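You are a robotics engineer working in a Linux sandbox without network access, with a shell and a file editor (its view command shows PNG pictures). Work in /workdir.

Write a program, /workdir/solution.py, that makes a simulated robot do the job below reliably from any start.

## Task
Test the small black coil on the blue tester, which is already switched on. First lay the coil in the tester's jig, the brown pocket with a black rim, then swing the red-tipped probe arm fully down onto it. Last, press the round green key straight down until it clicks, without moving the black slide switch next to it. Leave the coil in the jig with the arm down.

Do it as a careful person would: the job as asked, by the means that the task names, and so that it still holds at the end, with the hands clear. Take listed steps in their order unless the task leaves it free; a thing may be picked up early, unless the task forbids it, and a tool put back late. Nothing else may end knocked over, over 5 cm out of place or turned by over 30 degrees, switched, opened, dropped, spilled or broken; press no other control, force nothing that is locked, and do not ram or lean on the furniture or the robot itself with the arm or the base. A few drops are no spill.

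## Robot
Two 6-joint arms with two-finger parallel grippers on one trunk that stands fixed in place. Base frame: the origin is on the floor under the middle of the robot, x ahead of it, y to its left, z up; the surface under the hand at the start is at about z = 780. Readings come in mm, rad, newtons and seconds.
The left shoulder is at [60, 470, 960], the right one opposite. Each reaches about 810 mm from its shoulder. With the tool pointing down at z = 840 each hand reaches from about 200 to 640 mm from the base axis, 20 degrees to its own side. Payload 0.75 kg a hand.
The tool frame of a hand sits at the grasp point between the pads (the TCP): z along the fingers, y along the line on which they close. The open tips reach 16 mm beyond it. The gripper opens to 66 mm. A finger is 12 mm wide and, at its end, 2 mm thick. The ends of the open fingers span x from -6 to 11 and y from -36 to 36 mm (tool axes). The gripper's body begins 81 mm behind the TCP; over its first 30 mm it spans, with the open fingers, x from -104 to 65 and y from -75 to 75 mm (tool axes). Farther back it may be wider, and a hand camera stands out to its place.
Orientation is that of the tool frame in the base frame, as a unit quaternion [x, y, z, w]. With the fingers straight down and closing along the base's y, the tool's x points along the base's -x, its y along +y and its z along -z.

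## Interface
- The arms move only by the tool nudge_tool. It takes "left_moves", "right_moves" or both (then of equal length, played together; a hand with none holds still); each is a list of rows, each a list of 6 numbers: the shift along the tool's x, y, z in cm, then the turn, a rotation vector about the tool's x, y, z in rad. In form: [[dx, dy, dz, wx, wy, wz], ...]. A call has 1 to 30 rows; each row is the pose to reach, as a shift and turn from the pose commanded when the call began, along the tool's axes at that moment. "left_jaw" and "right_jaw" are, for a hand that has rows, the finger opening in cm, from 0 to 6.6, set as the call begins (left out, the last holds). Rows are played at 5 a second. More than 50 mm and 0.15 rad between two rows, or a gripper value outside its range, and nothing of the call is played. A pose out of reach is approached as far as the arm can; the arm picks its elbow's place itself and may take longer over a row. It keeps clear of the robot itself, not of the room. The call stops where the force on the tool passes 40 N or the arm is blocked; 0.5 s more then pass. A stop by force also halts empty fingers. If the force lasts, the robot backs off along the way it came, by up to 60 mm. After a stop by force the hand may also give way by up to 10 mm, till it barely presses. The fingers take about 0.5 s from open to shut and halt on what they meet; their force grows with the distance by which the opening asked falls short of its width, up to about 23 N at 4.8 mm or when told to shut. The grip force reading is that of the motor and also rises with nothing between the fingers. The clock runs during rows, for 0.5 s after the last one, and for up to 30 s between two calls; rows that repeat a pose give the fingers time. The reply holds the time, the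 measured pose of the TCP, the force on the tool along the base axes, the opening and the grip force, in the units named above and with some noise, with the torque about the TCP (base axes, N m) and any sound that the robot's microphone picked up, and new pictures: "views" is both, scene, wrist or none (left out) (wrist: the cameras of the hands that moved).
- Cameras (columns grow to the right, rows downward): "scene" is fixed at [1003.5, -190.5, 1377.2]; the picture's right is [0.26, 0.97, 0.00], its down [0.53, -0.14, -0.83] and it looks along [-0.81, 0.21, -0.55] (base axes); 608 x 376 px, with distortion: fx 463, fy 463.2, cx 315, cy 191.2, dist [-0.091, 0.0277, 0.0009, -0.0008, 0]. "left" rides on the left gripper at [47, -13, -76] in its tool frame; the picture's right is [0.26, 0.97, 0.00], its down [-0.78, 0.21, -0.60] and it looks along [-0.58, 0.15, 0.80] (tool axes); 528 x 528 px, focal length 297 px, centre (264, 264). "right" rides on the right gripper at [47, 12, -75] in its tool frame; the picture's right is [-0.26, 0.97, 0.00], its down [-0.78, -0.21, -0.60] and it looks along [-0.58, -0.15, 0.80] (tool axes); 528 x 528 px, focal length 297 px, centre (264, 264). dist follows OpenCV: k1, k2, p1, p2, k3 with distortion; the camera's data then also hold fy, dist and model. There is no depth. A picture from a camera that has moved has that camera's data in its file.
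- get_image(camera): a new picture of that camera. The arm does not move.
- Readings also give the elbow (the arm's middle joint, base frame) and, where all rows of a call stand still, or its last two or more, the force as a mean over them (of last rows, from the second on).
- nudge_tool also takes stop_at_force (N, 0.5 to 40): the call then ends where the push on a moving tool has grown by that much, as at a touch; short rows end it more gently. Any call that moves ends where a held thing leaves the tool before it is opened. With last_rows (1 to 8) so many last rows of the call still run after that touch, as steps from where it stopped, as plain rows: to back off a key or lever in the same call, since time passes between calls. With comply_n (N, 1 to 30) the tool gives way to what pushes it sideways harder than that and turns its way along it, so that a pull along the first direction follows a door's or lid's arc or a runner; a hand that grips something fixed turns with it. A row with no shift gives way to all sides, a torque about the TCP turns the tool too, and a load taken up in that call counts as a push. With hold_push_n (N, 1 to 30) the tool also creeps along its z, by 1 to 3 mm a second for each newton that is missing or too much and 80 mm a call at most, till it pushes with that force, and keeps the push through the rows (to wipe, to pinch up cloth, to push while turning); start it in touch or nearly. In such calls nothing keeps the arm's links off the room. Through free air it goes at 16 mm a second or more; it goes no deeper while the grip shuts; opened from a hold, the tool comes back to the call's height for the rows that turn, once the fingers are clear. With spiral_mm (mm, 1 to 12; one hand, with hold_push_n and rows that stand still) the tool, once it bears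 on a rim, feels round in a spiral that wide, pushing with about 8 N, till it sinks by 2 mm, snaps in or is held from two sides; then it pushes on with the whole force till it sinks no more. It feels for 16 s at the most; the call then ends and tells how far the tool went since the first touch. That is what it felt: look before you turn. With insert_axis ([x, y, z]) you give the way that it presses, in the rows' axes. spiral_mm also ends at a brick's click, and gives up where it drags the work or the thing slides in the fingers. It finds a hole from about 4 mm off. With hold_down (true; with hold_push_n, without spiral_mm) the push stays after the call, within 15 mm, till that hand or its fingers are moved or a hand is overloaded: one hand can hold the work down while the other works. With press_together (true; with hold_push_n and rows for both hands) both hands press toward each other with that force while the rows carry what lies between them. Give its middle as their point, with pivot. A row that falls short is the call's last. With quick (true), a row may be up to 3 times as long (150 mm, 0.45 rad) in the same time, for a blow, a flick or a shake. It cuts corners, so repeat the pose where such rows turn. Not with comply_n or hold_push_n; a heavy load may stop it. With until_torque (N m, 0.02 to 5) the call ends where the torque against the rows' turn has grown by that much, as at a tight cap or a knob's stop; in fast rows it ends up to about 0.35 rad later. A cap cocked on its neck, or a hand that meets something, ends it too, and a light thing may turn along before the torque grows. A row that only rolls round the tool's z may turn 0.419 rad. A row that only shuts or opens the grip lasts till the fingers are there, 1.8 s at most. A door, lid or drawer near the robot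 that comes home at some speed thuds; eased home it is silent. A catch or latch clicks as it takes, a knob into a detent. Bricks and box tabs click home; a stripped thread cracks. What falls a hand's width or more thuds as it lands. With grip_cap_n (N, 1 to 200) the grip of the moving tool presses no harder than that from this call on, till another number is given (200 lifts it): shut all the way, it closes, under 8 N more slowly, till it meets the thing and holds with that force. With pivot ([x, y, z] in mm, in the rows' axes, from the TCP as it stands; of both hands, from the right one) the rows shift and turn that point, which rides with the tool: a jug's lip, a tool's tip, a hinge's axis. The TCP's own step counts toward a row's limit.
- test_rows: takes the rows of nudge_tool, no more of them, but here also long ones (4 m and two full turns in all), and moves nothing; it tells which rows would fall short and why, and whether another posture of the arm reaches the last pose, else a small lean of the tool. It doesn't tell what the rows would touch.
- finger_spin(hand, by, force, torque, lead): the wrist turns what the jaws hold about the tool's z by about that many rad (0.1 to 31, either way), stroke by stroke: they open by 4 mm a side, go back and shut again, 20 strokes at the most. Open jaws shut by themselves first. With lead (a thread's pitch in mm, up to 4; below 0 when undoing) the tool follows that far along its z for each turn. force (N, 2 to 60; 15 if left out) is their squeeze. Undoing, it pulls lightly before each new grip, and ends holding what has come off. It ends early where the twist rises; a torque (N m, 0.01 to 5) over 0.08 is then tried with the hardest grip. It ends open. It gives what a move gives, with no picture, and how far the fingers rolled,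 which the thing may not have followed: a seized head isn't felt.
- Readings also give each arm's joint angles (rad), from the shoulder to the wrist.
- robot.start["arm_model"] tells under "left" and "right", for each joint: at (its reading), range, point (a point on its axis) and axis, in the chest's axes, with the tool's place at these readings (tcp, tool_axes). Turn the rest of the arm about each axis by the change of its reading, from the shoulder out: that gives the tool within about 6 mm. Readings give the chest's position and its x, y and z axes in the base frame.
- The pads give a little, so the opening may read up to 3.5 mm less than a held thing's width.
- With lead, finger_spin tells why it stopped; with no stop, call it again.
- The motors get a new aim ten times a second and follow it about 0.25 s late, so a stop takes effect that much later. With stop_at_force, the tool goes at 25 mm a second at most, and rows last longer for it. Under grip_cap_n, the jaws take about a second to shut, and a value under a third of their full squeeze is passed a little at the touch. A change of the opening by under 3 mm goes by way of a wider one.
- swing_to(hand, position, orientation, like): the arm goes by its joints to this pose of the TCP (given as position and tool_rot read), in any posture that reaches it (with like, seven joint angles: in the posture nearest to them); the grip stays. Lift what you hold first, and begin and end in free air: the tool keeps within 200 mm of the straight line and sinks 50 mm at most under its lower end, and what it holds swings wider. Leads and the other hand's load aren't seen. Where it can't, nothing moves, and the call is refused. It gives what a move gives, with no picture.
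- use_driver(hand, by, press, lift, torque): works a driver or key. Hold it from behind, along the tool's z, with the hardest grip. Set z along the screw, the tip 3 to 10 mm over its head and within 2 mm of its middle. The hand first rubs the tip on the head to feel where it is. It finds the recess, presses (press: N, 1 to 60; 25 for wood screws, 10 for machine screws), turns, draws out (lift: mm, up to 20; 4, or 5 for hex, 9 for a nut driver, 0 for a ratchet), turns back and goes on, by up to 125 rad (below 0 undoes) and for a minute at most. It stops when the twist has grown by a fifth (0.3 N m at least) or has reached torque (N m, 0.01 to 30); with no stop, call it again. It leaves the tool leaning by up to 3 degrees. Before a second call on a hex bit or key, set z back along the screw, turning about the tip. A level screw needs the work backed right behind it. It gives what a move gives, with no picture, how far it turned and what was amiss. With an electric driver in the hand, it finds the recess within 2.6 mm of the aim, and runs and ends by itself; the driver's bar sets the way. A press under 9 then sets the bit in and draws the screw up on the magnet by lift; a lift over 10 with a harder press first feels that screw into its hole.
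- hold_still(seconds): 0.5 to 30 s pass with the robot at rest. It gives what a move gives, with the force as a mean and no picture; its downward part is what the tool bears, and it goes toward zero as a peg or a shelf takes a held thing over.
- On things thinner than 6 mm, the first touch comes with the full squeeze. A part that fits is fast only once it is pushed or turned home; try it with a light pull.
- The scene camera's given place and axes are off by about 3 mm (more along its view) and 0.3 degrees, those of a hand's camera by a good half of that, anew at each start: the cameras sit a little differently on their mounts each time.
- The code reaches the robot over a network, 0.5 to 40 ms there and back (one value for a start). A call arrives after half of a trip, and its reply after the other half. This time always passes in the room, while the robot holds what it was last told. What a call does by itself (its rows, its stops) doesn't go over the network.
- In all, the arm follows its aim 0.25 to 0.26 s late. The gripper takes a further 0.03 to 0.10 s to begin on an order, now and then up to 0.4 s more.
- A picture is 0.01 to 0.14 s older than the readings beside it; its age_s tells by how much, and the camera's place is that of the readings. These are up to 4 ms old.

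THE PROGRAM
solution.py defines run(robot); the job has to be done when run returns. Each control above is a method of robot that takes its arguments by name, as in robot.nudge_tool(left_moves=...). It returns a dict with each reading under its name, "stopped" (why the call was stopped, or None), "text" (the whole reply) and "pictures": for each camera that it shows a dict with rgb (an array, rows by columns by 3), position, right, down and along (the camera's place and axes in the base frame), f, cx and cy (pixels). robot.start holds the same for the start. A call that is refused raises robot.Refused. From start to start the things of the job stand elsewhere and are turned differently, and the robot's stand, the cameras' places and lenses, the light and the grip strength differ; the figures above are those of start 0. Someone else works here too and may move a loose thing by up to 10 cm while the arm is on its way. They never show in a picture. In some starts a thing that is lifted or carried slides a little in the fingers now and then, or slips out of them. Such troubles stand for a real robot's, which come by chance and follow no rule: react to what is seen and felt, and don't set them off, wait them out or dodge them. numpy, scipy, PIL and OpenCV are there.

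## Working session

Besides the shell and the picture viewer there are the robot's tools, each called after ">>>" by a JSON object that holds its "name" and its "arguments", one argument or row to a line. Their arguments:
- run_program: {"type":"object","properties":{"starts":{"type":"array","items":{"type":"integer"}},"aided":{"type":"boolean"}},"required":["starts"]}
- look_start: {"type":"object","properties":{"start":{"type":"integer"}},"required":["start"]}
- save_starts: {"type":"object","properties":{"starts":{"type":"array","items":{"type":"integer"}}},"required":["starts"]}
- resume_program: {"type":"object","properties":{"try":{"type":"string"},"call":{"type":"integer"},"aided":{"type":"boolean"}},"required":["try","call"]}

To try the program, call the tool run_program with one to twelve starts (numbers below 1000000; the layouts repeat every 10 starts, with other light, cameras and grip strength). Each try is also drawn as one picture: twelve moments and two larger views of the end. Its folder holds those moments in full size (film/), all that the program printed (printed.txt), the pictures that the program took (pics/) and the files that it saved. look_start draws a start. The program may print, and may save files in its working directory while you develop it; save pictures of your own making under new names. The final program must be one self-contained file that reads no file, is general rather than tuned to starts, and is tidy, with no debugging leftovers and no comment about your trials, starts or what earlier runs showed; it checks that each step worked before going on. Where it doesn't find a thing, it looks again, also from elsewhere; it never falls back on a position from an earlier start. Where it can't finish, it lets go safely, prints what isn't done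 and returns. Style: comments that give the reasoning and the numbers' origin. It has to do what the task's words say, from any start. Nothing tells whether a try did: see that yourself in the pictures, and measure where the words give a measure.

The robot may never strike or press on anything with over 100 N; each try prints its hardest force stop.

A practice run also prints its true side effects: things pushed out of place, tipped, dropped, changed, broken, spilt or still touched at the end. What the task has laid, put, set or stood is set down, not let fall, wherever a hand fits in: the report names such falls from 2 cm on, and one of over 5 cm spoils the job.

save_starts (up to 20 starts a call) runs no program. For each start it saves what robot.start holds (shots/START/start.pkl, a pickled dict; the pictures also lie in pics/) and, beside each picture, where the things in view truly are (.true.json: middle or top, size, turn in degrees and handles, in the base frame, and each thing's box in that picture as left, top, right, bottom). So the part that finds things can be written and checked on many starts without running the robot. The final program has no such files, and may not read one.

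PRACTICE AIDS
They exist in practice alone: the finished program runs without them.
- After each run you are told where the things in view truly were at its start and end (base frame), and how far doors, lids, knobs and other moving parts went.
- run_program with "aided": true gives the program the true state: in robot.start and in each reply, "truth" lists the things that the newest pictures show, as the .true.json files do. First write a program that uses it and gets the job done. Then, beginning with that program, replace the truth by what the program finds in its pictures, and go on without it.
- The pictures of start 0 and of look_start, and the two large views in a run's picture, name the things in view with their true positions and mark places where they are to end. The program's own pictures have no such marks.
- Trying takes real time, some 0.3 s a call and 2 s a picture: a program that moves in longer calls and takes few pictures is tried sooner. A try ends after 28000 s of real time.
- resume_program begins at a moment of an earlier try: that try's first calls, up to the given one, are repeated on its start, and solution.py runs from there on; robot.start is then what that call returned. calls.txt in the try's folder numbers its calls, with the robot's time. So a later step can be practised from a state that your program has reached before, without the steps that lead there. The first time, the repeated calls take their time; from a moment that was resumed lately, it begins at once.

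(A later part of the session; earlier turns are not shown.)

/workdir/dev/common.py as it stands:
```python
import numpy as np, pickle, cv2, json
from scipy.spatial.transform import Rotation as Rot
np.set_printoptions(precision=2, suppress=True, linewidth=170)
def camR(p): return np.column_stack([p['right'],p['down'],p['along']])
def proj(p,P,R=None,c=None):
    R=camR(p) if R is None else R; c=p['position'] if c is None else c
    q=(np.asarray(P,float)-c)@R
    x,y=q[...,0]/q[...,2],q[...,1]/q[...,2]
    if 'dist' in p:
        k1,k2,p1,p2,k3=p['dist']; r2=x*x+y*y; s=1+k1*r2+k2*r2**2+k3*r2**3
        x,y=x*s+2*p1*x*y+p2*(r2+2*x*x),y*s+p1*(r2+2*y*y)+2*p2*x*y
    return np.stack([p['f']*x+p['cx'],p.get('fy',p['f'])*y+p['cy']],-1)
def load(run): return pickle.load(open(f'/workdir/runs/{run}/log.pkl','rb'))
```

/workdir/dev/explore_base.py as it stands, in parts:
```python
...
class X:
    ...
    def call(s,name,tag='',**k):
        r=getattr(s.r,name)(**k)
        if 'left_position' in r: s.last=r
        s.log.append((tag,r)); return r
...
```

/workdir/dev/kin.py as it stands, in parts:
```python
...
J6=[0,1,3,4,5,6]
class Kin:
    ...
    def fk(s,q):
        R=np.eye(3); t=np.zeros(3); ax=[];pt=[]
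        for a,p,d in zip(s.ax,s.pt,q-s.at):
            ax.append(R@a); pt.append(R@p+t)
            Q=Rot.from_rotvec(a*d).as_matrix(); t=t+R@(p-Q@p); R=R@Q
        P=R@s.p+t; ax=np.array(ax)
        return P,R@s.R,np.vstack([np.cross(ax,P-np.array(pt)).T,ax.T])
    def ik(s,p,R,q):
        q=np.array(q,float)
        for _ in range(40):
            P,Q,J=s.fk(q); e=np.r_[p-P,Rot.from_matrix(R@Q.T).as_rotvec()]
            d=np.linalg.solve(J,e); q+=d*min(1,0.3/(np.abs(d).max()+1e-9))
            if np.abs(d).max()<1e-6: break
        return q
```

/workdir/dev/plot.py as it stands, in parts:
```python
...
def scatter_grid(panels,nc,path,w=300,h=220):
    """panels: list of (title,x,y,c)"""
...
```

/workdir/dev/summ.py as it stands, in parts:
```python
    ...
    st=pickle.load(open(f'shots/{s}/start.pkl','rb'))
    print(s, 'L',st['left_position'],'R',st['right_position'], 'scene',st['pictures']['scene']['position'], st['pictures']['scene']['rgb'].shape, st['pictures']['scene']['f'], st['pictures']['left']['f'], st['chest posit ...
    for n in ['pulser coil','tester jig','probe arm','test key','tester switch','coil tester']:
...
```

View /workdir/dev/m.png

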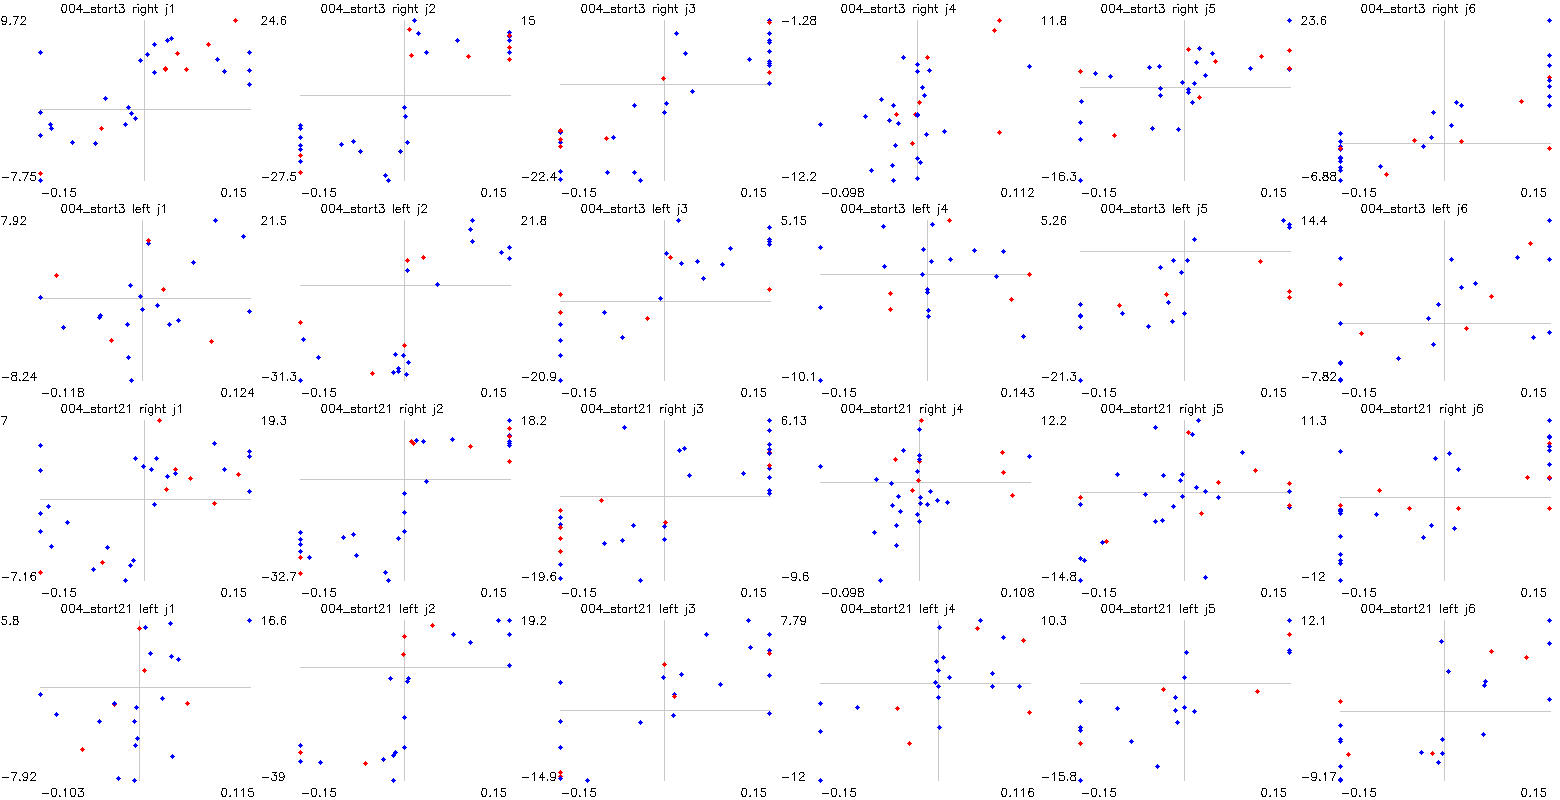

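```bash
cd /workdir; cat > dev/fric.py <<'E'
import sys; sys.path.insert(0,'dev')
from common import *; from kin import *; from plot import *
def series(run,h,hyp):
    L=load(run)
    k=Kin(L[0][1],h); prev=k.at; D=[];M=[];T=[];H=[];Q=[]
    pose=lambda r:(np.array(r[h+'_position']),Rot.from_quat(r[h+'_tool_rot']).as_matrix())
    mine=pose(L[0][1]); cmd=mine; last=L[0][1]
    for t,r in L[1:]:
        if t[0]==h:
            d=mine[1].T@(t[1]-mine[0]); w=Rot.from_matrix(mine[1].T@t[2]).as_rotvec(); mine=(t[1],t[2])
            A=pose(last)[1] if hyp else cmd[1]
            cmd=(cmd[0]+A@d,Rot.from_rotvec((A if hyp==1 else cmd[1])@w).as_matrix()@cmd[1])
            q=np.array(r[h+'_joint angles'])[J6]
            qc=k.ik(*cmd,q); P,R,J=k.fk(q)
            Jw=J.copy(); Jw[:3]+=np.cross(J[3:].T,-200*R[:,2]).T
            tau=Jw[:3].T@np.array(r[h+'_ft_force'])/1000+J[3:].T@np.array(r[h+'_torque'])
            D.append(qc-q); M.append(q-prev); prev=q; T.append(tau); H.append(2*(t[4]>0)); Q.append(q)
        last=r
    return map(np.array,(D,M,T,H,Q))
for hyp in (0,1,2):
  pan=[]
  for run in ['004_start3','004_start21']:
    for h in ['right','left']:
        D,M,T,H,Q=series(run,h,hyp)
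        big=np.abs(M)>0.02
        print(hyp,run,h,np.array([np.std([*(D[big[:,j]&(M[:,j]>0),j]-D[big[:,j]&(M[:,j]>0),j].mean()),*(D[big[:,j]&(M[:,j]<0),j]-D[big[:,j]&(M[:,j]<0),j].mean())]) for j in range(6)])*1000,
           np.array([np.corrcoef(D[:,j],T[:,j])[0,1] for j in range(6)]))
E
python3 dev/fric.py 2>/dev/null; cat runs/004_start3/calls.txt | head -8 | cut -c1-300
```

```text
0 004_start3 right [2.74 4.43 4.93 2.44 4.89 4.59] [-0.67 -0.97 -0.89 -0.36 -0.63 -0.6 ]
0 004_start3 left [3.45 6.43 5.67 3.79 4.69 5.33] [-0.33 -0.94 -0.86 -0.29 -0.6  -0.33]
0 004_start21 right [2.79 4.89 6.9  3.12 6.11 4.18] [-0.51 -0.96 -0.76 -0.31 -0.5  -0.56]
0 004_start21 left [3.2  7.84 6.36 3.64 4.12 3.85] [-0.77 -0.97 -0.72 -0.74 -0.69 -0.33]
1 004_start3 right [ 5.69  6.86  6.05  9.42  6.54 11.84] [-0.52 -0.87 -0.82 -0.03 -0.42 -0.47]
1 004_start3 left [ 3.55  7.07  6.62  9.09  5.7  10.04] [-0.35 -0.93 -0.79 -0.14 -0.54 -0.26]
1 004_start21 right [ 5.62  7.15 12.5  13.49 10.81 14.44] [-0.59 -0.88 -0.37 -0.15 -0.25 -0.25]
1 004_start21 left [3.61 8.3  9.5  7.75 6.27 6.05] [-0.78 -0.97 -0.6  -0.21 -0.6  -0.52]
2 004_start3 right [3.19 4.92 7.15 2.41 8.47 5.22] [-0.64 -0.94 -0.81 -0.38 -0.24 -0.57]
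2 004_start3 left [3.41 6.92 6.54 4.14 4.09 5.89] [-0.4  -0.93 -0.79 -0.26 -0.58 -0.29]
2 004_start21 right [ 2.94  6.35 11.99  3.14 10.12  4.37] [-0.6  -0.91 -0.48 -0.31 -0.27 -0.5 ]
2 004_start21 left [3.42 7.45 8.84 4.01 4.72 4.76] [-0.77 -0.97 -0.66 -0.73 -0.59 -0.33]
1 2.3 s nudge_tool
2 4.2 s nudge_tool
3 5.0 s nudge_tool
4 8.1 s nudge_tool
5 10.2 s nudge_tool
6 11.7 s nudge_tool
7 13.4 s nudge_tool
8 14.1 s nudge_tool
```

```bash
cd /workdir; cat >> dev/fric.py <<'E'
print()
pan=[]
for run in ['004_start3','004_start21']:
    for h in ['right','left']:
        D,M,T,H,Q=series(run,h,0); k=Kin(load(run)[0][1],h)
        # regress lag on motor torque: residual is an aim error rather than friction
        res=np.zeros_like(D); 
        for j in range(6):
            A=np.c_[T[:,j],np.ones(len(T))]; c=np.linalg.lstsq(A,D[:,j],rcond=None)[0]; res[:,j]=D[:,j]-A@c
            pan.append((f'{run} {h} j{j+1} tau',np.clip(M[:,j],-.15,.15),T[:,j],H))
        C=np.array([k.fk(q)[2]@r for q,r in zip(Q,res)])
        print(run,h,C[:,:3].std(0),np.degrees(C[:,3:].std(0)),'autocorr',np.array([np.corrcoef(res[1:,j],res[:-1,j])[0,1] for j in range(6)]))
        print('   lag+',np.array([D[M[:,j]>0.01,j].mean() for j in range(6)])*1000,'lag-',np.array([D[M[:,j]<-0.01,j].mean() for j in range(6)])*1000)
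scatter_grid(pan,6,'dev/m.png',260,200)
E
python3 dev/fric.py 2>/dev/null | tail -8
```

```text
004_start3 right [1.02 1.36 1.7 ] [0.18 0.17 0.29] autocorr [-0.03  0.22 -0.02 -0.08  0.35 -0.15]
   lag+ [ 5.65 17.45  7.25 -5.06  3.79 10.15] lag- [ -1.8  -18.26 -15.06  -8.59  -2.89  -1.67]
004_start3 left [1.17 1.52 2.23] [0.16 0.2  0.24] autocorr [0.39 0.36 0.17 0.35 0.07 0.35]
   lag+ [ 0.84 11.93 13.12  0.29  0.03  5.41] lag- [ -2.39 -23.78  -7.71  -1.52  -9.75  -1.83]
004_start21 right [1.16 1.42 1.87] [0.22 0.19 0.23] autocorr [ 0.34  0.44  0.3   0.    0.21 -0.1 ]
   lag+ [ 2.51 11.74  8.84  0.23  0.91  4.36] lag- [ -2.75 -23.63  -8.04  -2.03  -3.78  -3.19]
004_start21 left [0.88 1.15 1.55] [0.18 0.16 0.25] autocorr [0.   0.38 0.15 0.05 0.21 0.28]
   lag+ [ 1.39 11.44  8.77  2.55  4.37  5.23] lag- [ -3.1  -29.03  -7.96  -5.66  -7.13  -5.1 ]
```

View /workdir/dev/m.png

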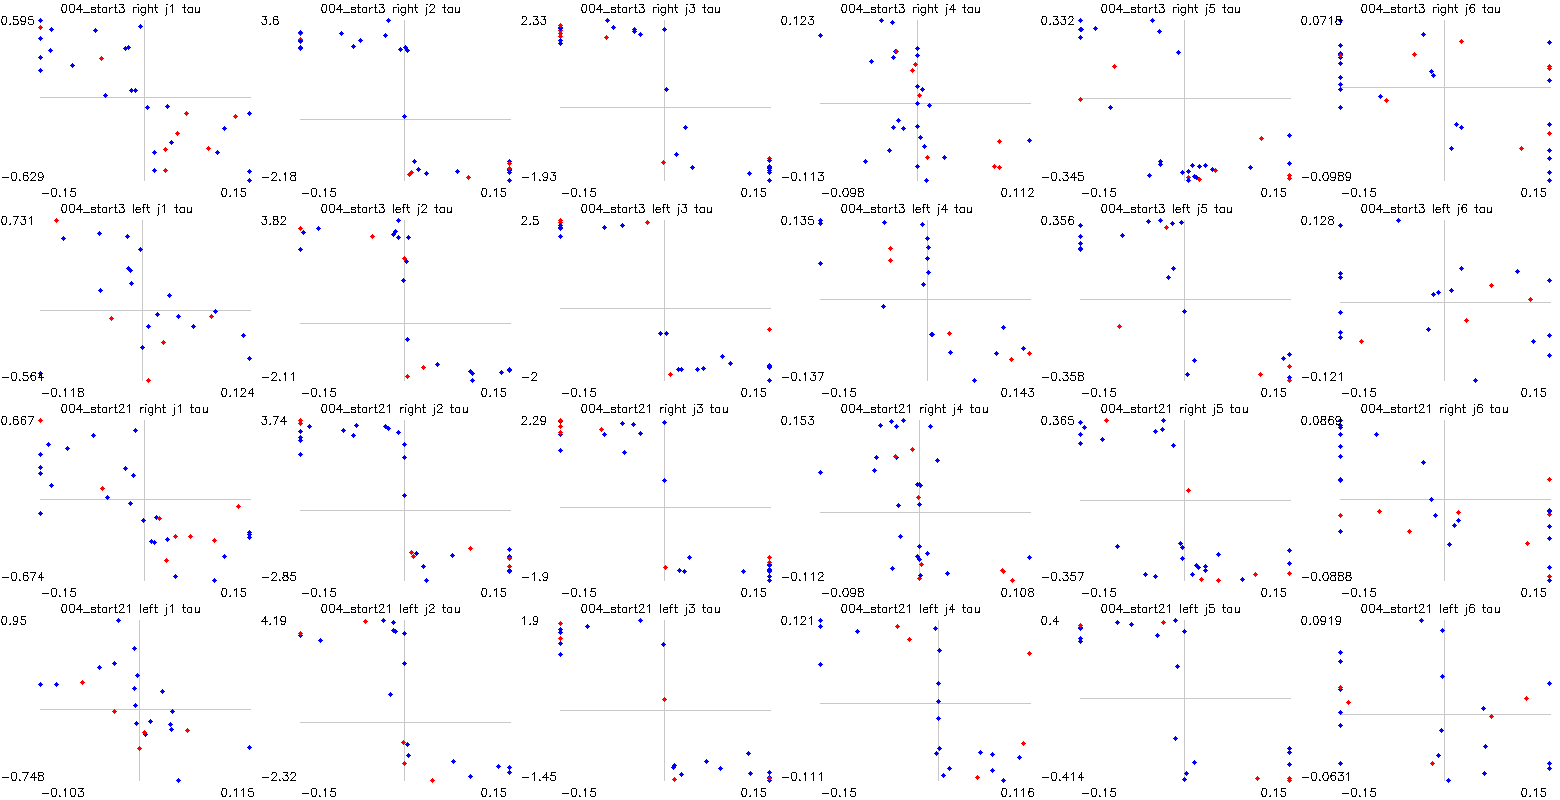

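```bash
cd /workdir; cat > dev/ba_tester.py <<'E'
import sys; sys.path.insert(0,'dev')
from common import *
from scipy.ndimage import map_coordinates
from scipy.optimize import least_squares
names='px0 px1 py0 py1 lx0 lx1 ly0 ly1 lz kr kz rimz fx0 fx1 fy0 fy1 jhx jhy floorz kx ky'.split()
par0=np.array([-55,-4,-85,6, 12.5,42.5,-72.5,-8.5,822, 9,828,826,7.5,46.5,-77,-3.5,16.5,22.5,822,-24,-58.])
def edges(par,c):
    g=dict(zip(names,par)); E=[]
    def rect(x0,x1,y0,y1,z,kind,n=14):
        C=np.array([[x0,y0],[x1,y0],[x1,y1],[x0,y1]]); zs=np.broadcast_to(z,4)
        for i in range(4):
            t=np.linspace(.1,.9,n)[:,None]; a,b=C[i],C[(i+1)%4]; d=(b-a)/np.linalg.norm(b-a)
            E.append((np.c_[a+t*(b-a),np.full(n,zs[i])],np.tile([d[1],-d[0],0],(n,1)),kind))
    rect(g['px0'],g['px1'],g['py0'],g['py1'],820,0)
    rect(g['lx0'],g['lx1'],g['ly0'],g['ly1'],g['lz'],1)
    x0,x1,y0,y1=-14-g['jhx'],-14+g['jhx'],45-g['jhy'],45+g['jhy']
    rect(x0,x1,y0,y1,np.where([c[1]>22.5,c[0]<2.5,c[1]<67.5,c[0]>-30.5],g['floorz'],g['rimz']),2)
    a=np.linspace(0,2*np.pi,24,endpoint=False); n=np.c_[np.cos(a),np.sin(a),0*a]
    far=(n[:,:2]@(c[:2]-[-24,-58]))<9
    E.append(((np.array([g['kx'],g['ky'],g['kz']])+g['kr']*n)[far],n[far],3))
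    return np.vstack([e[0] for e in E]),np.vstack([e[1] for e in E]),np.concatenate([[e[2]]*len(e[0]) for e in E]).astype(int)
def measure(p,R,c,par,w):
    P,N,K=edges(par,c); uv=proj(p,P,R,c); T=np.cross(N,[0,0,1.]); t=proj(p,P+T*.1,R,c)-uv; t/=np.linalg.norm(t,axis=1)[:,None]
    n=np.c_[t[:,1],-t[:,0]]; n*=np.sign(((proj(p,P+N*.1,R,c)-uv)*n).sum(1))[:,None]
    s=np.arange(-w-3,w+3.01,.5); im=p['rgb'].astype(np.float32)
    pr=0
    for o in (-1,0,1):
        xy=(uv[:,None]+s[None,:,None]*n[:,None]+o*t[:,None]).astype(np.float32); pr=pr+cv2.remap(im,xy[...,0]-.5,xy[...,1]-.5,cv2.INTER_LINEAR)/3
    W=np.array([[1,.5,0],[.5,.5,.3],[2,0,-1.5],[-1.5,.5,-.5]])[K]
    f=(pr*W[:,None]).sum(2); d=f[:,:-4]-f[:,4:]; sc=s[2:-2]; i=np.clip(d.argmax(1),2,len(sc)-3); r=np.arange(len(P))
    a,b,cc=d[r,i-1],d[r,i],d[r,i+1]; off=sc[i]+.25*np.clip((a-cc)/(a-2*b+cc-1e-6),-1,1)
    lum=pr.max(2); ins=lum[r,np.clip(i-3,0,None)]; out=lum[r,np.clip(i+7,0,len(s)-1)]
    ok=(b>np.array([50,40,20,40])[K])&(uv>6).all(1)&(uv<522).all(1)&(ins>45)&((K==1)|(K==2)|(out>60))
    return uv+off[:,None]*n,n,ok
def pose(p,x): return Rot.from_rotvec(x[:3]/100).as_matrix()@camR(p), p['position']+x[3:]
def init(p,org):
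    # coarse: shift so that green key and brown jig match
    im=p['rgb'].astype(float); S=im.sum(2)+30
    best=None
    g=((im[...,1]-np.maximum(im[...,0],im[...,2]))/S>.15).astype(np.float32); b=np.clip((im[...,2]-im[...,0])/S*10,0,1).astype(np.float32)
    X,Y=np.meshgrid(np.arange(-58,59,4),np.arange(-88,89,4),indexing='ij'); X=X.ravel();Y=Y.ravel()
    inr=lambda a,b,c,d:(X>a)&(X<b)&(Y>c)&(Y<d)
    wt=np.where(inr(-55,-4,-85,6)|inr(7,47,-77,-3)|inr(-36,8,17,73),-1.,1.)
    uv=proj(p,np.c_[X,Y,0*X+820]+org)
    for dx in range(-40,41,2):
        for dy in range(-40,41,2):
            q=np.round(uv+[dx,dy]).astype(int).clip(0,527); s=(b[q[:,1],q[:,0]]*wt).sum()
            if best is None or s>best[0]: best=(s,dx,dy)
    w=camR(p)@np.array([best[2],-best[1],0])/p['f']/1.2
    return np.r_[w*100,0,0,0]
def fit(p,org,par):
    x=init(p,org)
    for w in (12,8,5,3,2,2):
        R,c=pose(p,x); m,n,ok=measure(p,R,c-org,par,w); c0=c-org
        def res(x):
            R,c=pose(p,x); return np.r_[(((proj(p,edges(par,c0)[0],R,c-org)-m)*n).sum(1))[ok],x[:3]/10,x[3:]/30]
        x=least_squares(res,x,loss='cauchy',f_scale=w/4).x
    r=res(x)[:-6]
    return x,(m,n,ok,c0),np.median(np.abs(r))
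if __name__=='__main__':
    D=[]
    for run,org in (('003_start6',[421,70,0]),('004_start3',[471,120,0]),('004_start21',[421,20,0])):
        for t,r in load(run)[1:]:
            if 'left' in r.get('pictures',{}) and t!='jaw': D.append((run,r,r['pictures']['left'],np.array(org,float)))
    par=par0.copy(); free=[i for i,n in enumerate(names) if n not in('fx0','fx1','fy0','fy1','floorz','kx','ky')]
    for it in range(2):
        F=[fit(p,org,par) for _,_,p,org in D]
        use=[i for i,f in enumerate(F) if f[2]<.5 and f[1][2].sum()>90]
        def res(z):
            pp=par.copy(); pp[free]=z[:len(free)]; out=[]
            for k,i in enumerate(use):
                x=z[len(free)+6*k:][:6]; p,org=D[i][2:]; m,n,ok,c0=F[i][1]; R,c=pose(p,x)
                out.append((((proj(p,edges(pp,c0)[0],R,c-org)-m)*n).sum(1))[ok])
            return np.concatenate(out)
        z0=np.r_[par[free],np.concatenate([F[i][0] for i in use])]
        from scipy.sparse import lil_matrix
        ns=[F[i][1][2].sum() for i in use]; S=lil_matrix((sum(ns),len(z0)),dtype=int); S[:,:len(free)]=1
        for k in range(len(use)): S[sum(ns[:k]):sum(ns[:k+1]),len(free)+6*k:len(free)+6*k+6]=1
        o=least_squares(res,z0,jac_sparsity=S,loss='cauchy',f_scale=.3,x_scale='jac',max_nfev=60)
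        par[free]=o.x[:len(free)]; print(len(use),len(D),np.median(np.abs(o.fun)),dict(zip(names,par.round(2).tolist())))
    out=[]
    for run,r,p,org in D:
        x,(m,n,ok,_),e=fit(p,org,par); R,c=pose(p,x); dR=R@camR(p).T
        tcp=c+dR@(np.array(r['left_position'])-p['position'])
        print(run,'rot',np.degrees(x[:3]/100),'tcp err',tcp-r['left_position'],ok.sum(),round(e,2),np.array(r['left_joint angles'])[[0,1,3,4,5,6]])
        out.append((run,r['left_joint angles'],r['left_position'],r['left_tool_rot'],r['left_ft_force'],r['left_torque'],x[:3]/100,tcp-r['left_position'],ok.sum(),e))
    pickle.dump(out,open('dev/err.pkl','wb'))
E
time python3 dev/ba_tester.py
```

```text
48 55 0.19408028838349684 {'px0': -54.48, 'px1': -3.15, 'py0': -84.97, 'py1': 6.34, 'lx0': 13.06, 'lx1': 42.48, 'ly0': -72.23, 'ly1': -8.23, 'lz': 822.09, 'kr': 9.86, 'kz': 826.33, 'rimz': 823.99, 'fx0': 7.5, 'fx1': 46.5, 'fy0': -77.0, 'fy1': -3.5, 'jhx': 16.62, 'jhy': 22.89, 'floorz': 822.0, 'kx': -24.0, 'ky': -58.0}
50 55 0.13206695901163212 {'px0': -54.05, 'px1': -2.81, 'py0': -85.16, 'py1': 6.4, 'lx0': 13.32, 'lx1': 42.55, 'ly0': -71.95, 'ly1': -8.12, 'lz': 822.43, 'kr': 9.88, 'kz': 826.35, 'rimz': 824.37, 'fx0': 7.5, 'fx1': 46.5, 'fy0': -77.0, 'fy1': -3.5, 'jhx': 16.69, 'jhy': 22.96, 'floorz': 822.0, 'kx': -24.0, 'ky': -58.0}
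003_start6 rot [-1.73  0.72 -1.18] tcp err [-4.93 -1.21  4.22] 174 0.12 [ 0.98  0.44  1.08 -0.    1.62  0.99]
003_start6 rot [-1.83  0.78 -0.95] tcp err [-3.84 -2.21  3.79] 165 0.14 [0.95 0.5  1.22 0.   1.42 0.94]
003_start6 rot [-1.46  0.13 -0.86] tcp err [-6.25 -2.11  2.33] 180 0.15 [0.91 0.71 0.87 0.02 1.75 0.12]
003_start6 rot [-0.98 -0.16 -0.7 ] tcp err [-6.05 -1.21  3.2 ] 181 0.09 [ 0.87  0.47  1.15  0.    1.51 -0.71]
003_start6 rot [-0.02 -1.75 -0.87] tcp err [-11.17  -3.1    3.32] 181 0.1 [ 1.01  0.38  1.15 -0.3   1.43 -2.12]
003_start6 rot [ 4.16 -0.83 -0.15] tcp err [ -6.44 -14.07   8.53] 182 0.23 [ 1.03  0.37  1.4  -0.5   1.12 -1.95]
003_start6 rot [-0.64 -0.75 -0.57] tcp err [-3.75  0.21  1.16] 166 0.16 [ 1.02  0.44  1.48 -0.43  1.02 -1.93]
003_start6 rot [-0.77  0.49 -0.41] tcp err [-0.65  1.5   1.16] 132 0.13 [ 0.93  0.4   1.62 -0.45  0.9  -1.97]
003_start6 rot [-0.97  0.61 -0.32] tcp err [-0.3   1.53  0.72] 129 0.13 [ 0.93  0.46  1.67 -0.5   0.8  -1.9 ]
004_start3 rot [ 1.23  4.25 -1.54] tcp err [-0.08 11.18  6.62] 160 0.13 [0.84 0.39 1.21 0.   1.54 0.84]
004_start3 rot [ 2.26  2.92 -1.16] tcp err [0.5  9.26 4.46] 159 0.15 [ 0.84  0.4   1.2  -0.    1.54 -0.73]
004_start3 rot [ 3.09  0.89 -0.08] tcp err [-2.1   5.55  1.3 ] 180 0.18 [ 0.87  0.39  1.3  -0.28  1.26 -2.21]
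004_start3 rot [2.78 1.94 0.26] tcp err [4.2  9.38 1.66] 150 0.15 [ 0.82  0.44  1.56 -0.29  0.93 -2.19]
004_start3 rot [2.74 1.85 0.32] tcp err [4.27 9.5  0.64] 136 0.15 [ 0.83  0.44  1.58 -0.29  0.94 -2.18]
004_start3 rot [3.33 1.6  1.16] tcp err [ 5.42 10.71 -0.75] 114 0.11 [ 0.84  0.24  1.84 -0.45  0.7  -2.24]
004_start3 rot [3.12 1.01 0.4 ] tcp err [ 1.93  8.29 -0.71] 138 0.09 [ 0.87  0.27  1.65 -0.33  0.87 -2.36]
004_start3 rot [2.96 1.5  0.47] tcp err [ 4.17 10.64  1.09] 97 0.06 [ 0.91  0.41  1.58 -0.39  1.02 -1.81]
004_start3 rot [2.89 2.09 0.24] tcp err [2.84 8.11 1.32] 133 0.13 [ 0.79  0.41  1.5  -0.29  1.04 -2.21]
004_start3 rot [2.79 2.29 0.18] tcp err [3.86 8.41 1.79] 126 0.09 [ 0.78  0.39  1.54 -0.29  1.   -2.22]
004_start3 rot [2.82 2.56 0.31] tcp err [4.86 9.46 2.09] 114 0.1 [ 0.78  0.39  1.55 -0.34  0.98 -2.1 ]
004_start3 rot [3.21 1.4  1.55] tcp err [ 7.97 12.66  1.62] 94 0.06 [ 0.9   0.4   1.75 -0.59  0.77 -1.86]
004_start3 rot [3.19 1.45 1.  ] tcp err [ 5.2  10.41 -0.21] 113 0.13 [ 0.85  0.25  1.83 -0.45  0.72 -2.21]
004_start3 rot [3.36 1.28 0.61] tcp err [ 3.45  9.09 -0.53] 119 0.12 [ 0.93  0.25  1.67 -0.42  0.92 -2.17]
004_start3 rot [3.41 1.33 0.6 ] tcp err [ 3.32  8.76 -0.33] 134 0.13 [ 0.92  0.24  1.68 -0.42  0.92 -2.19]
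004_start3 rot [3.02 1.79 0.61] tcp err [ 4.17 10.22  1.15] 108 0.08 [ 0.83  0.34  1.73 -0.35  0.83 -2.15]
004_start3 rot [ 2.57  6.23 -2.46] tcp err [14.62 12.18  1.61] 139 0.87 [ 0.89  0.43  1.54 -0.35  0.97 -2.05]
004_start3 rot [3.08 1.7  0.59] tcp err [2.77 9.17 1.56] 141 0.15 [ 0.85  0.39  1.51 -0.4   1.08 -1.98]
004_start3 rot [3.08 1.53 1.11] tcp err [ 6.26 11.18 -0.54] 111 0.12 [ 0.84  0.26  1.89 -0.46  0.62 -2.27]
004_start3 rot [3.15 1.6  0.96] tcp err [ 5.96 11.36 -0.5 ] 113 0.15 [ 0.82  0.25  1.91 -0.46  0.6  -2.29]
004_start3 rot [3.2  1.22 0.58] tcp err [ 4.5  10.44  0.34] 116 0.12 [ 0.9   0.48  1.49 -0.42  0.99 -1.92]
004_start3 rot [2.4  2.73 0.26] tcp err [ 4.4  10.29  1.05] 55 0.09 [ 0.81  0.33  1.75 -0.28  0.9  -2.18]
004_start3 rot [ 2.35  1.98 -0.17] tcp err [3.4  8.27 0.18] 122 0.19 [ 0.8   0.42  1.57 -0.18  0.88 -2.56]
004_start21 rot [ 2.47 -0.65  2.93] tcp err [1.81 5.06 1.02] 155 0.09 [ 1.04  0.63  0.81 -0.    1.69  1.04]
004_start21 rot [ 2.6  -0.86  3.17] tcp err [1.31 2.52 0.68] 169 0.15 [ 1.04  0.64  0.81 -0.    1.69 -0.53]
004_start21 rot [ 1.84 -2.48  3.47] tcp err [-3.14  0.07  0.99] 181 0.12 [ 1.07  0.62  0.93 -0.3   1.46 -2.05]
004_start21 rot [-0.09  1.94  0.21] tcp err [10.02  5.05 -1.26] 124 0.84 [ 1.03  0.6   1.3  -0.3   1.09 -2.  ]
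004_start21 rot [-0.18  1.77  0.17] tcp err [10.62  5.28 -1.32] 120 0.82 [ 1.04  0.6   1.32 -0.3   1.1  -1.99]
004_start21 rot [ 1.18 -0.85  2.66] tcp err [4.12 1.52 0.43] 144 0.13 [ 1.08  0.4   1.6  -0.5   0.87 -2.03]
004_start21 rot [ 1.44 -1.42  2.8 ] tcp err [1.44 0.78 0.58] 163 0.13 [ 1.08  0.44  1.38 -0.39  1.03 -2.16]
004_start21 rot [ 1.39 -1.65  2.61] tcp err [3.47 1.59 1.24] 135 0.1 [ 1.11  0.59  1.26 -0.38  1.22 -1.68]
004_start21 rot [ 1.66 -1.06  3.04] tcp err [2.66 2.07 0.89] 125 0.12 [ 1.    0.58  1.23 -0.31  1.21 -2.03]
004_start21 rot [ 1.68 -1.13  2.86] tcp err [2.77 1.68 1.46] 122 0.14 [ 1.    0.55  1.29 -0.31  1.17 -2.04]
004_start21 rot [ 1.4  -0.7   2.89] tcp err [3.87 2.3  1.53] 118 0.1 [ 1.    0.55  1.3  -0.35  1.14 -1.92]
004_start21 rot [ 0.78 -1.38  2.73] tcp err [4.72 1.77 1.08] 104 0.13 [ 1.11  0.55  1.46 -0.56  0.97 -1.75]
004_start21 rot [ 1.06 -1.12  2.68] tcp err [4.15 1.22 0.54] 137 0.15 [ 1.09  0.43  1.58 -0.51  0.9  -1.98]
004_start21 rot [ 1.29 -1.44  2.87] tcp err [2.07 0.51 1.24] 158 0.11 [ 1.14  0.43  1.39 -0.46  1.09 -2.  ]
004_start21 rot [ 1.16 -1.46  2.85] tcp err [2.26 0.82 0.93] 156 0.1 [ 1.14  0.43  1.4  -0.45  1.09 -2.01]
004_start21 rot [ 1.36 -1.05  2.64] tcp err [3.51 2.01 0.63] 128 0.13 [ 1.05  0.5   1.48 -0.37  0.99 -1.96]
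004_start21 rot [ 1.27 -1.73  2.81] tcp err [ 2.17  1.91 -0.05] 156 0.1 [ 1.08  0.63  1.2  -0.36  1.16 -1.9 ]
004_start21 rot [ 1.35 -1.44  3.09] tcp err [2.95 1.87 2.08] 147 0.07 [ 1.06  0.57  1.2  -0.41  1.27 -1.83]
004_start21 rot [ 1.03 -0.75  2.73] tcp err [4.23 1.38 0.15] 127 0.17 [ 1.07  0.41  1.66 -0.51  0.78 -2.05]
004_start21 rot [ 1.02 -0.72  2.49] tcp err [ 4.46  1.7  -0.19] 139 0.17 [ 1.07  0.4   1.68 -0.52  0.77 -2.05]
004_start21 rot [ 0.97 -1.63  2.83] tcp err [3.09 1.8  0.83] 145 0.11 [ 1.1   0.68  1.13 -0.41  1.21 -1.8 ]
004_start21 rot [ 3.19  6.31 -0.57] tcp err [17.17  3.06  6.56] 68 0.32 [ 1.04  0.49  1.5  -0.3   1.05 -1.96]
004_start21 rot [ 1.53 -1.08  2.65] tcp err [ 1.88  1.88 -1.29] 150 0.13 [ 1.02  0.58  1.29 -0.23  1.03 -2.35]
real	1m3.992s
user	1m3.733s
sys	0m0.324s
```

```bash
cd /workdir; cat > dev/errmodel.py <<'E'
import sys; sys.path.insert(0,'dev')
from common import *; from kin import *
O=pickle.load(open('dev/err.pkl','rb'))
for run in ('003_start6','004_start3','004_start21'):
    k=Kin(load(run)[0][1],'left'); A=[];b=[];E=[]
    for r,q,p,qu,F,T,w,d,n,e in O:
        if r!=run or e>.2 or n<100: continue
        P,R,J=k.fk(np.array(q)[J6]); W=np.r_[1,1,1,200,200,200][:,None]
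        A.append(J*W); b.append(np.r_[d,w]*W[:,0]); E.append(np.linalg.solve(J,np.r_[d,w]))
    A=np.vstack(A); b=np.concatenate(b); x=np.linalg.lstsq(A,b,rcond=None)[0]; r=(b-A@x).reshape(-1,6)
    print(run,'offsets deg',np.degrees(x),'res mm',r[:,:3].std(0),r[:,:3].mean(0),'deg',np.degrees(r[:,3:].std(0)/200))
    if run=='004_start21': print(np.degrees(np.array(E)))
    n=len(r); A2=np.c_[A,np.tile(np.eye(6)[:,:3],(n,1))]; x=np.linalg.solve(A2.T@A2+np.diag([1e3]*6+[.05]*3),A2.T@b); r=(b-A2@x).reshape(-1,6)
    print('   +shift',np.degrees(x[:6]),x[6:],'res mm',r[:,:3].std(0),'deg',np.degrees(r[:,3:].std(0)/200))
E
python3 dev/errmodel.py
```

```text
003_start6 offsets deg [ 0.16 -0.94  0.91  0.84 -0.67 -0.67] res mm [3.27 1.43 1.11] [-0.29  0.33 -0.43] deg [0.46 0.84 0.21]
   +shift [-0.36 -0.2  -1.07  0.91  0.29 -1.38] [-6.82  1.53 -4.38] res mm [2.44 2.01 0.94] deg [0.41 0.87 0.12]
004_start3 offsets deg [-0.88  0.94 -2.19  0.64  4.38 -2.21] res mm [1.34 1.46 1.01] [ 0.06 -0.01  0.  ] deg [0.24 0.59 0.15]
   +shift [-0.42  0.14 -1.24  0.51  4.36 -1.68] [ 5.27 -0.59 -1.41] res mm [1.34 1.39 0.87] deg [0.27 0.59 0.16]
004_start21 offsets deg [ 0.49  1.02 -1.59 -2.19  2.43  3.32] res mm [1.25 1.15 0.8 ] [ 0.04 -0.07  0.01] deg [0.18 0.39 0.12]
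[[ 0.24  0.95 -1.87 -1.83  2.72  2.95]
 [ 0.52  1.57 -2.88 -2.08  3.12  3.44]
 [ 1.58  0.96 -1.29 -3.67  2.22  4.56]
 [ 0.32  1.07 -1.63 -1.87  2.61  3.  ]
 [ 0.89  1.04 -1.5  -2.98  2.52  3.9 ]
 [ 0.43  1.09 -1.67 -2.21  2.32  3.04]
 [ 0.46  1.19 -1.96 -2.12  2.7   3.35]
 [ 0.51  1.13 -1.94 -2.22  2.68  3.32]
 [ 0.19  1.16 -2.1  -1.62  2.78  2.79]
 [ 0.22  0.99 -1.47 -1.92  2.26  3.06]
 [ 0.37  1.06 -1.54 -2.09  2.43  3.24]
 [ 0.76  1.23 -1.83 -2.53  2.8   3.44]
 [ 0.7   1.11 -1.57 -2.49  2.52  3.5 ]
 [ 0.36  0.94 -1.47 -2.06  2.35  3.25]
 [ 0.63  0.88 -1.11 -2.65  1.87  3.74]
 [ 0.44  1.19 -2.   -2.11  2.7   3.15]
 [ 0.29  1.01 -1.55 -1.83  2.51  3.21]
 [ 0.21  0.95 -1.38 -1.78  2.28  2.94]
 [ 0.42  0.98 -1.45 -2.24  2.01  3.28]
 [ 0.61  0.85 -1.11 -2.63  1.79  3.85]]
   +shift [ 0.43  0.15 -0.65 -2.19  2.35  3.29] [ 1.32 -3.44 -2.63] res mm [1.32 1.03 0.68] deg [0.17 0.39 0.13]
```

```bash
cd /workdir; python3 - <<'E'
import sys; sys.path.insert(0,'dev')
from common import *
tiles=[]
for h in ('left','right'):
  for sy in (-1,1):
    row=[]
    for s in range(10):
        st=pickle.load(open(f'shots/{s}/start.pkl','rb')); p=st['pictures'][h]
        Rt=Rot.from_quat(st[h+'_tool_rot']).as_matrix(); t=np.array(st[h+'_position'])
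        # rectify onto the finger's inner plane y=+-33
        k=5; Z,Xx=np.meshgrid(np.arange(26,-14,-1/k),np.arange(-15,15,1/k),indexing='ij')
        uv=proj(p,np.stack([Xx,0*Xx+sy*33,Z],-1)@Rt.T+t).astype(np.float32)-.5
        # plain crop round the predicted tip
        c=proj(p,Rt@[0,sy*33,16]+t)-.5
        gx,gy=np.meshgrid(np.arange(-19,19,.25),np.arange(-22,28,.25))
        im=cv2.remap(p['rgb'],(gx+c[0]).astype(np.float32),(gy+c[1]).astype(np.float32),cv2.INTER_CUBIC)
        im=(255*(im/255)**.6).astype(np.uint8)
        for x in (-6,0,6):
            q=(proj(p,Rt@[x,sy*33,16]+t)-.5-c+[19,22])*4; cv2.circle(im,tuple(int(v) for v in q),2,(255,0,0),-1)
        row.append(im)
    tiles.append(np.hstack(row))
cv2.imwrite('dev/m.png',np.vstack(tiles)[...,::-1])
E
```

```text
(no output)
```

View /workdir/dev/m.png

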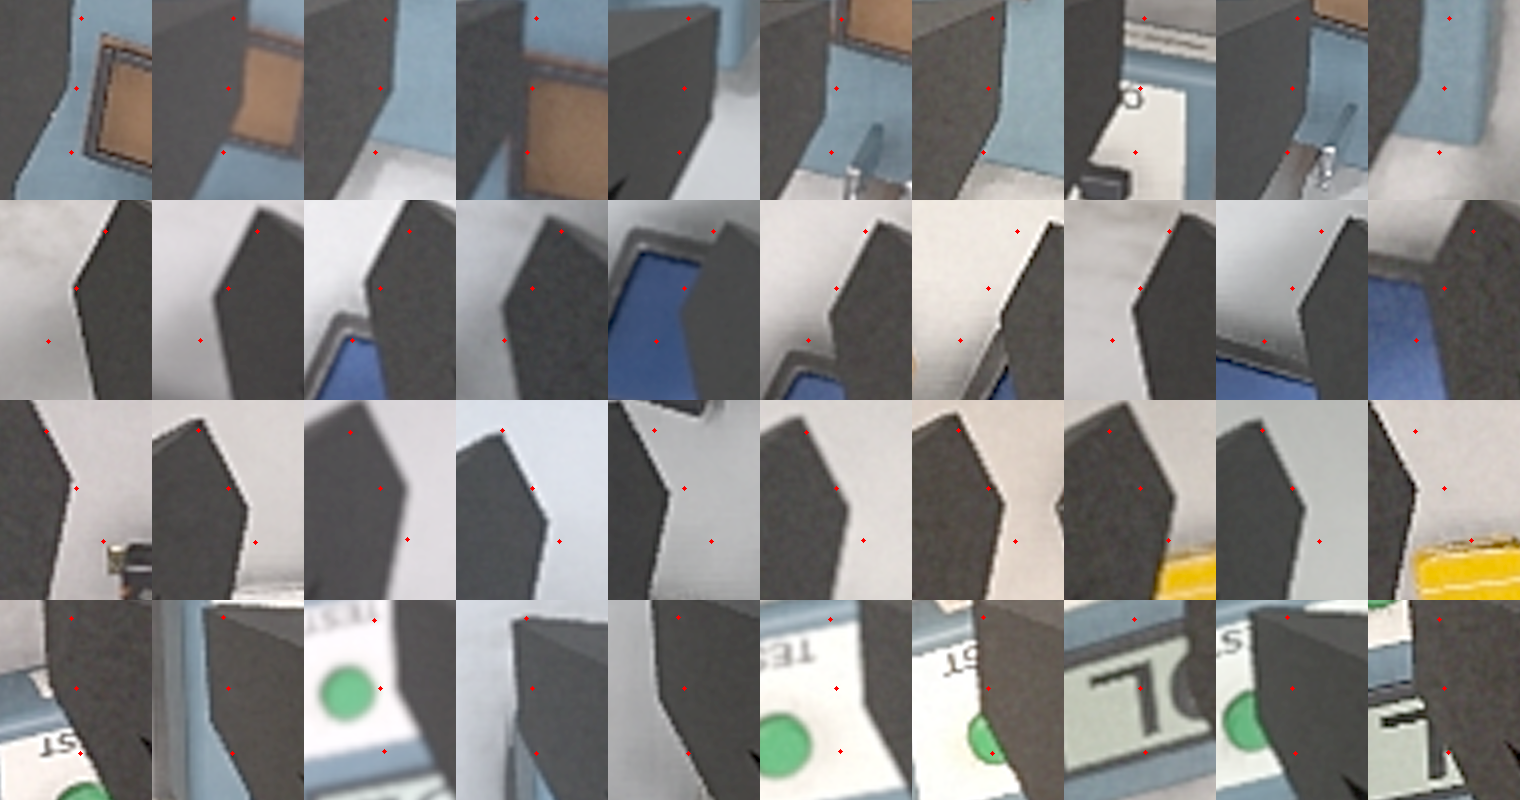

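```bash
cd /workdir; cat > dev/ba_finger.py <<'E'
import sys; sys.path.insert(0,'dev')
from common import *
from scipy.optimize import least_squares
# finger frame: x, outward distance from the pad face, z
names='xa xb xfar xnear ynear'.split()
par=np.array([-1.5,7.5,-12.,13.,16.])
def segs(par):
    xa,xb,xf,xn,yn=par
    return [((xf,0,-24),(xa,0,16),12),((xa,0,16),(xb,0,16),5),((xb,1.5,16),(xn,yn,-14),12)]
def pts(par,w):
    P=[];T=[];S=[]
    for sy in (-1,1):
        for a,b,n in segs(par):
            a=np.array(a,float);b=np.array(b,float); t=np.linspace(.15,.85,n)[:,None]
            q=a+t*(b-a); q[:,1]=sy*(q[:,1]+w/2); d=(b-a)*[1,sy,1]; d/=np.linalg.norm(d)
            P.append(q);T.append(np.tile(d*sy,(n,1)))
    return np.vstack(P),np.vstack(T)
def meas(p,R,c,par,w,rng):
    P,T=pts(par,w); uv=proj(p,P,R,c); t=proj(p,P+T*.1,R,c)-uv; t/=np.linalg.norm(t,axis=1)[:,None]; n=np.c_[t[:,1],-t[:,0]]
    s=np.arange(-rng-3,rng+3.01,.5); xy=(uv[:,None]+s[None,:,None]*n[:,None]).astype(np.float32)
    f=cv2.remap(cv2.GaussianBlur(p['rgb'].astype(np.float32).mean(2),(0,0),.7),xy[...,0]-.5,xy[...,1]-.5,cv2.INTER_LINEAR)
    d=(f[:,4:]-f[:,:-4])*(f[:,:-4]<70); sc=s[2:-2]; i=np.clip(d.argmax(1),1,len(sc)-2); r=np.arange(len(P))
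    d=f[:,4:]-f[:,:-4]
    a,b,cc=d[r,i-1],d[r,i],d[r,i+1]; off=sc[i]+.25*np.clip((a-cc)/(a-2*b+cc-1e-6),-1,1)
    return uv+off[:,None]*n,n,b>25
D=[]
for s in range(20):
    st=pickle.load(open(f'shots/{s}/start.pkl','rb'))
    for h in ('left','right'): D.append((s,h,st))
for t,r in load('003_start6'):
    if t=='jaw' and r['left_gripper_width']>20: D.append((6,'left',r))
keys=sorted({d[:2] for d in D}); X={k:np.zeros(3) for k in keys}
def cam(d):
    s,h,st=d; p=st['pictures'][h]; Rt=Rot.from_quat(st[h+'_tool_rot']).as_matrix()
    return p,Rt.T@camR(p),Rt.T@(p['position']-st[h+'_position']),st[h+'_gripper_width']
C=[cam(d) for d in D]
for rng in (20,12,6,3,2):
    M=[meas(p,R,c+X[d[:2]],par,w,rng) for d,(p,R,c,w) in zip(D,C)]
    def res(z):
        x={k:z[5+3*i:8+3*i] for i,k in enumerate(keys)}
        return np.concatenate([(((proj(p,pts(z[:5],w)[0],R,c+x[d[:2]])-m)*n).sum(1))[ok] for d,(p,R,c,w),(m,n,ok) in zip(D,C,M)]+[z[5:]/4,np.array(list(x.values())).sum(0)/4])
    o=least_squares(res,np.r_[par,np.concatenate([X[k] for k in keys])],loss='cauchy',f_scale=rng/4,max_nfev=12)
    par=o.x[:5]; X={k:o.x[5+3*i:8+3*i] for i,k in enumerate(keys)}
    print(rng,par,np.median(np.abs(o.fun)),np.array(list(X.values())).std(0),np.abs(list(X.values())).max(0),sum(m[2].sum() for m in M)/len(M))
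ims=[]
for i in (0,3,41,43):
    p,R,c,w=C[i]; im=(255*(p['rgb']/255)**.6).astype(np.uint8).copy()
    for q in proj(p,pts(par,w)[0],R,c+X[D[i][:2]]): cv2.circle(im,tuple(int(v) for v in q),1,(255,0,0),-1)
    for sy in (-1,1):
        H=np.array([(par[0],0,16),(par[1],0,16),(par[1],2,16),(-24,0,-68),(16,22,-25),(25,0,-50),(25,30,-50),(20,35,-68),(-24,35,-68),(25,0,-68)],float); H[:,1]=sy*(H[:,1]+w/2)
        cv2.polylines(im,[cv2.convexHull(proj(p,H,R,c+X[D[i][:2]]).astype(np.int32))],True,(0,255,0))
    ims.append(im[120:])
cv2.imwrite('dev/m.png',np.vstack([np.hstack(ims[:2]),np.hstack(ims[2:])])[...,::-1])
E
time python3 dev/ba_finger.py
```

```text
20 [-2.05  8.22 -8.56 14.63 13.78] 0.555066930288242 [1.55 1.37 1.72] [3.81 3.97 3.96] 55.45454545454545
12 [-1.87  8.19 -8.9  14.62 13.56] 0.4756493824297673 [1.48 1.39 1.79] [3.57 4.05 3.99] 55.11363636363637
6 [-1.7   8.26 -9.26 14.66 13.55] 0.3618231620522483 [1.48 1.39 1.8 ] [3.58 4.1  3.68] 54.72727272727273
3 [-1.53  8.3  -9.7  14.61 13.79] 0.2690583572560402 [1.49 1.4  1.82] [3.6  4.19 3.62] 54.25
2 [-1.49  8.31 -9.83 14.61 13.83] 0.24504952636877175 [1.49 1.42 1.87] [3.6  4.29 3.76] 54.0
real	0m31.877s
user	0m36.976s
sys	0m0.220s
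```

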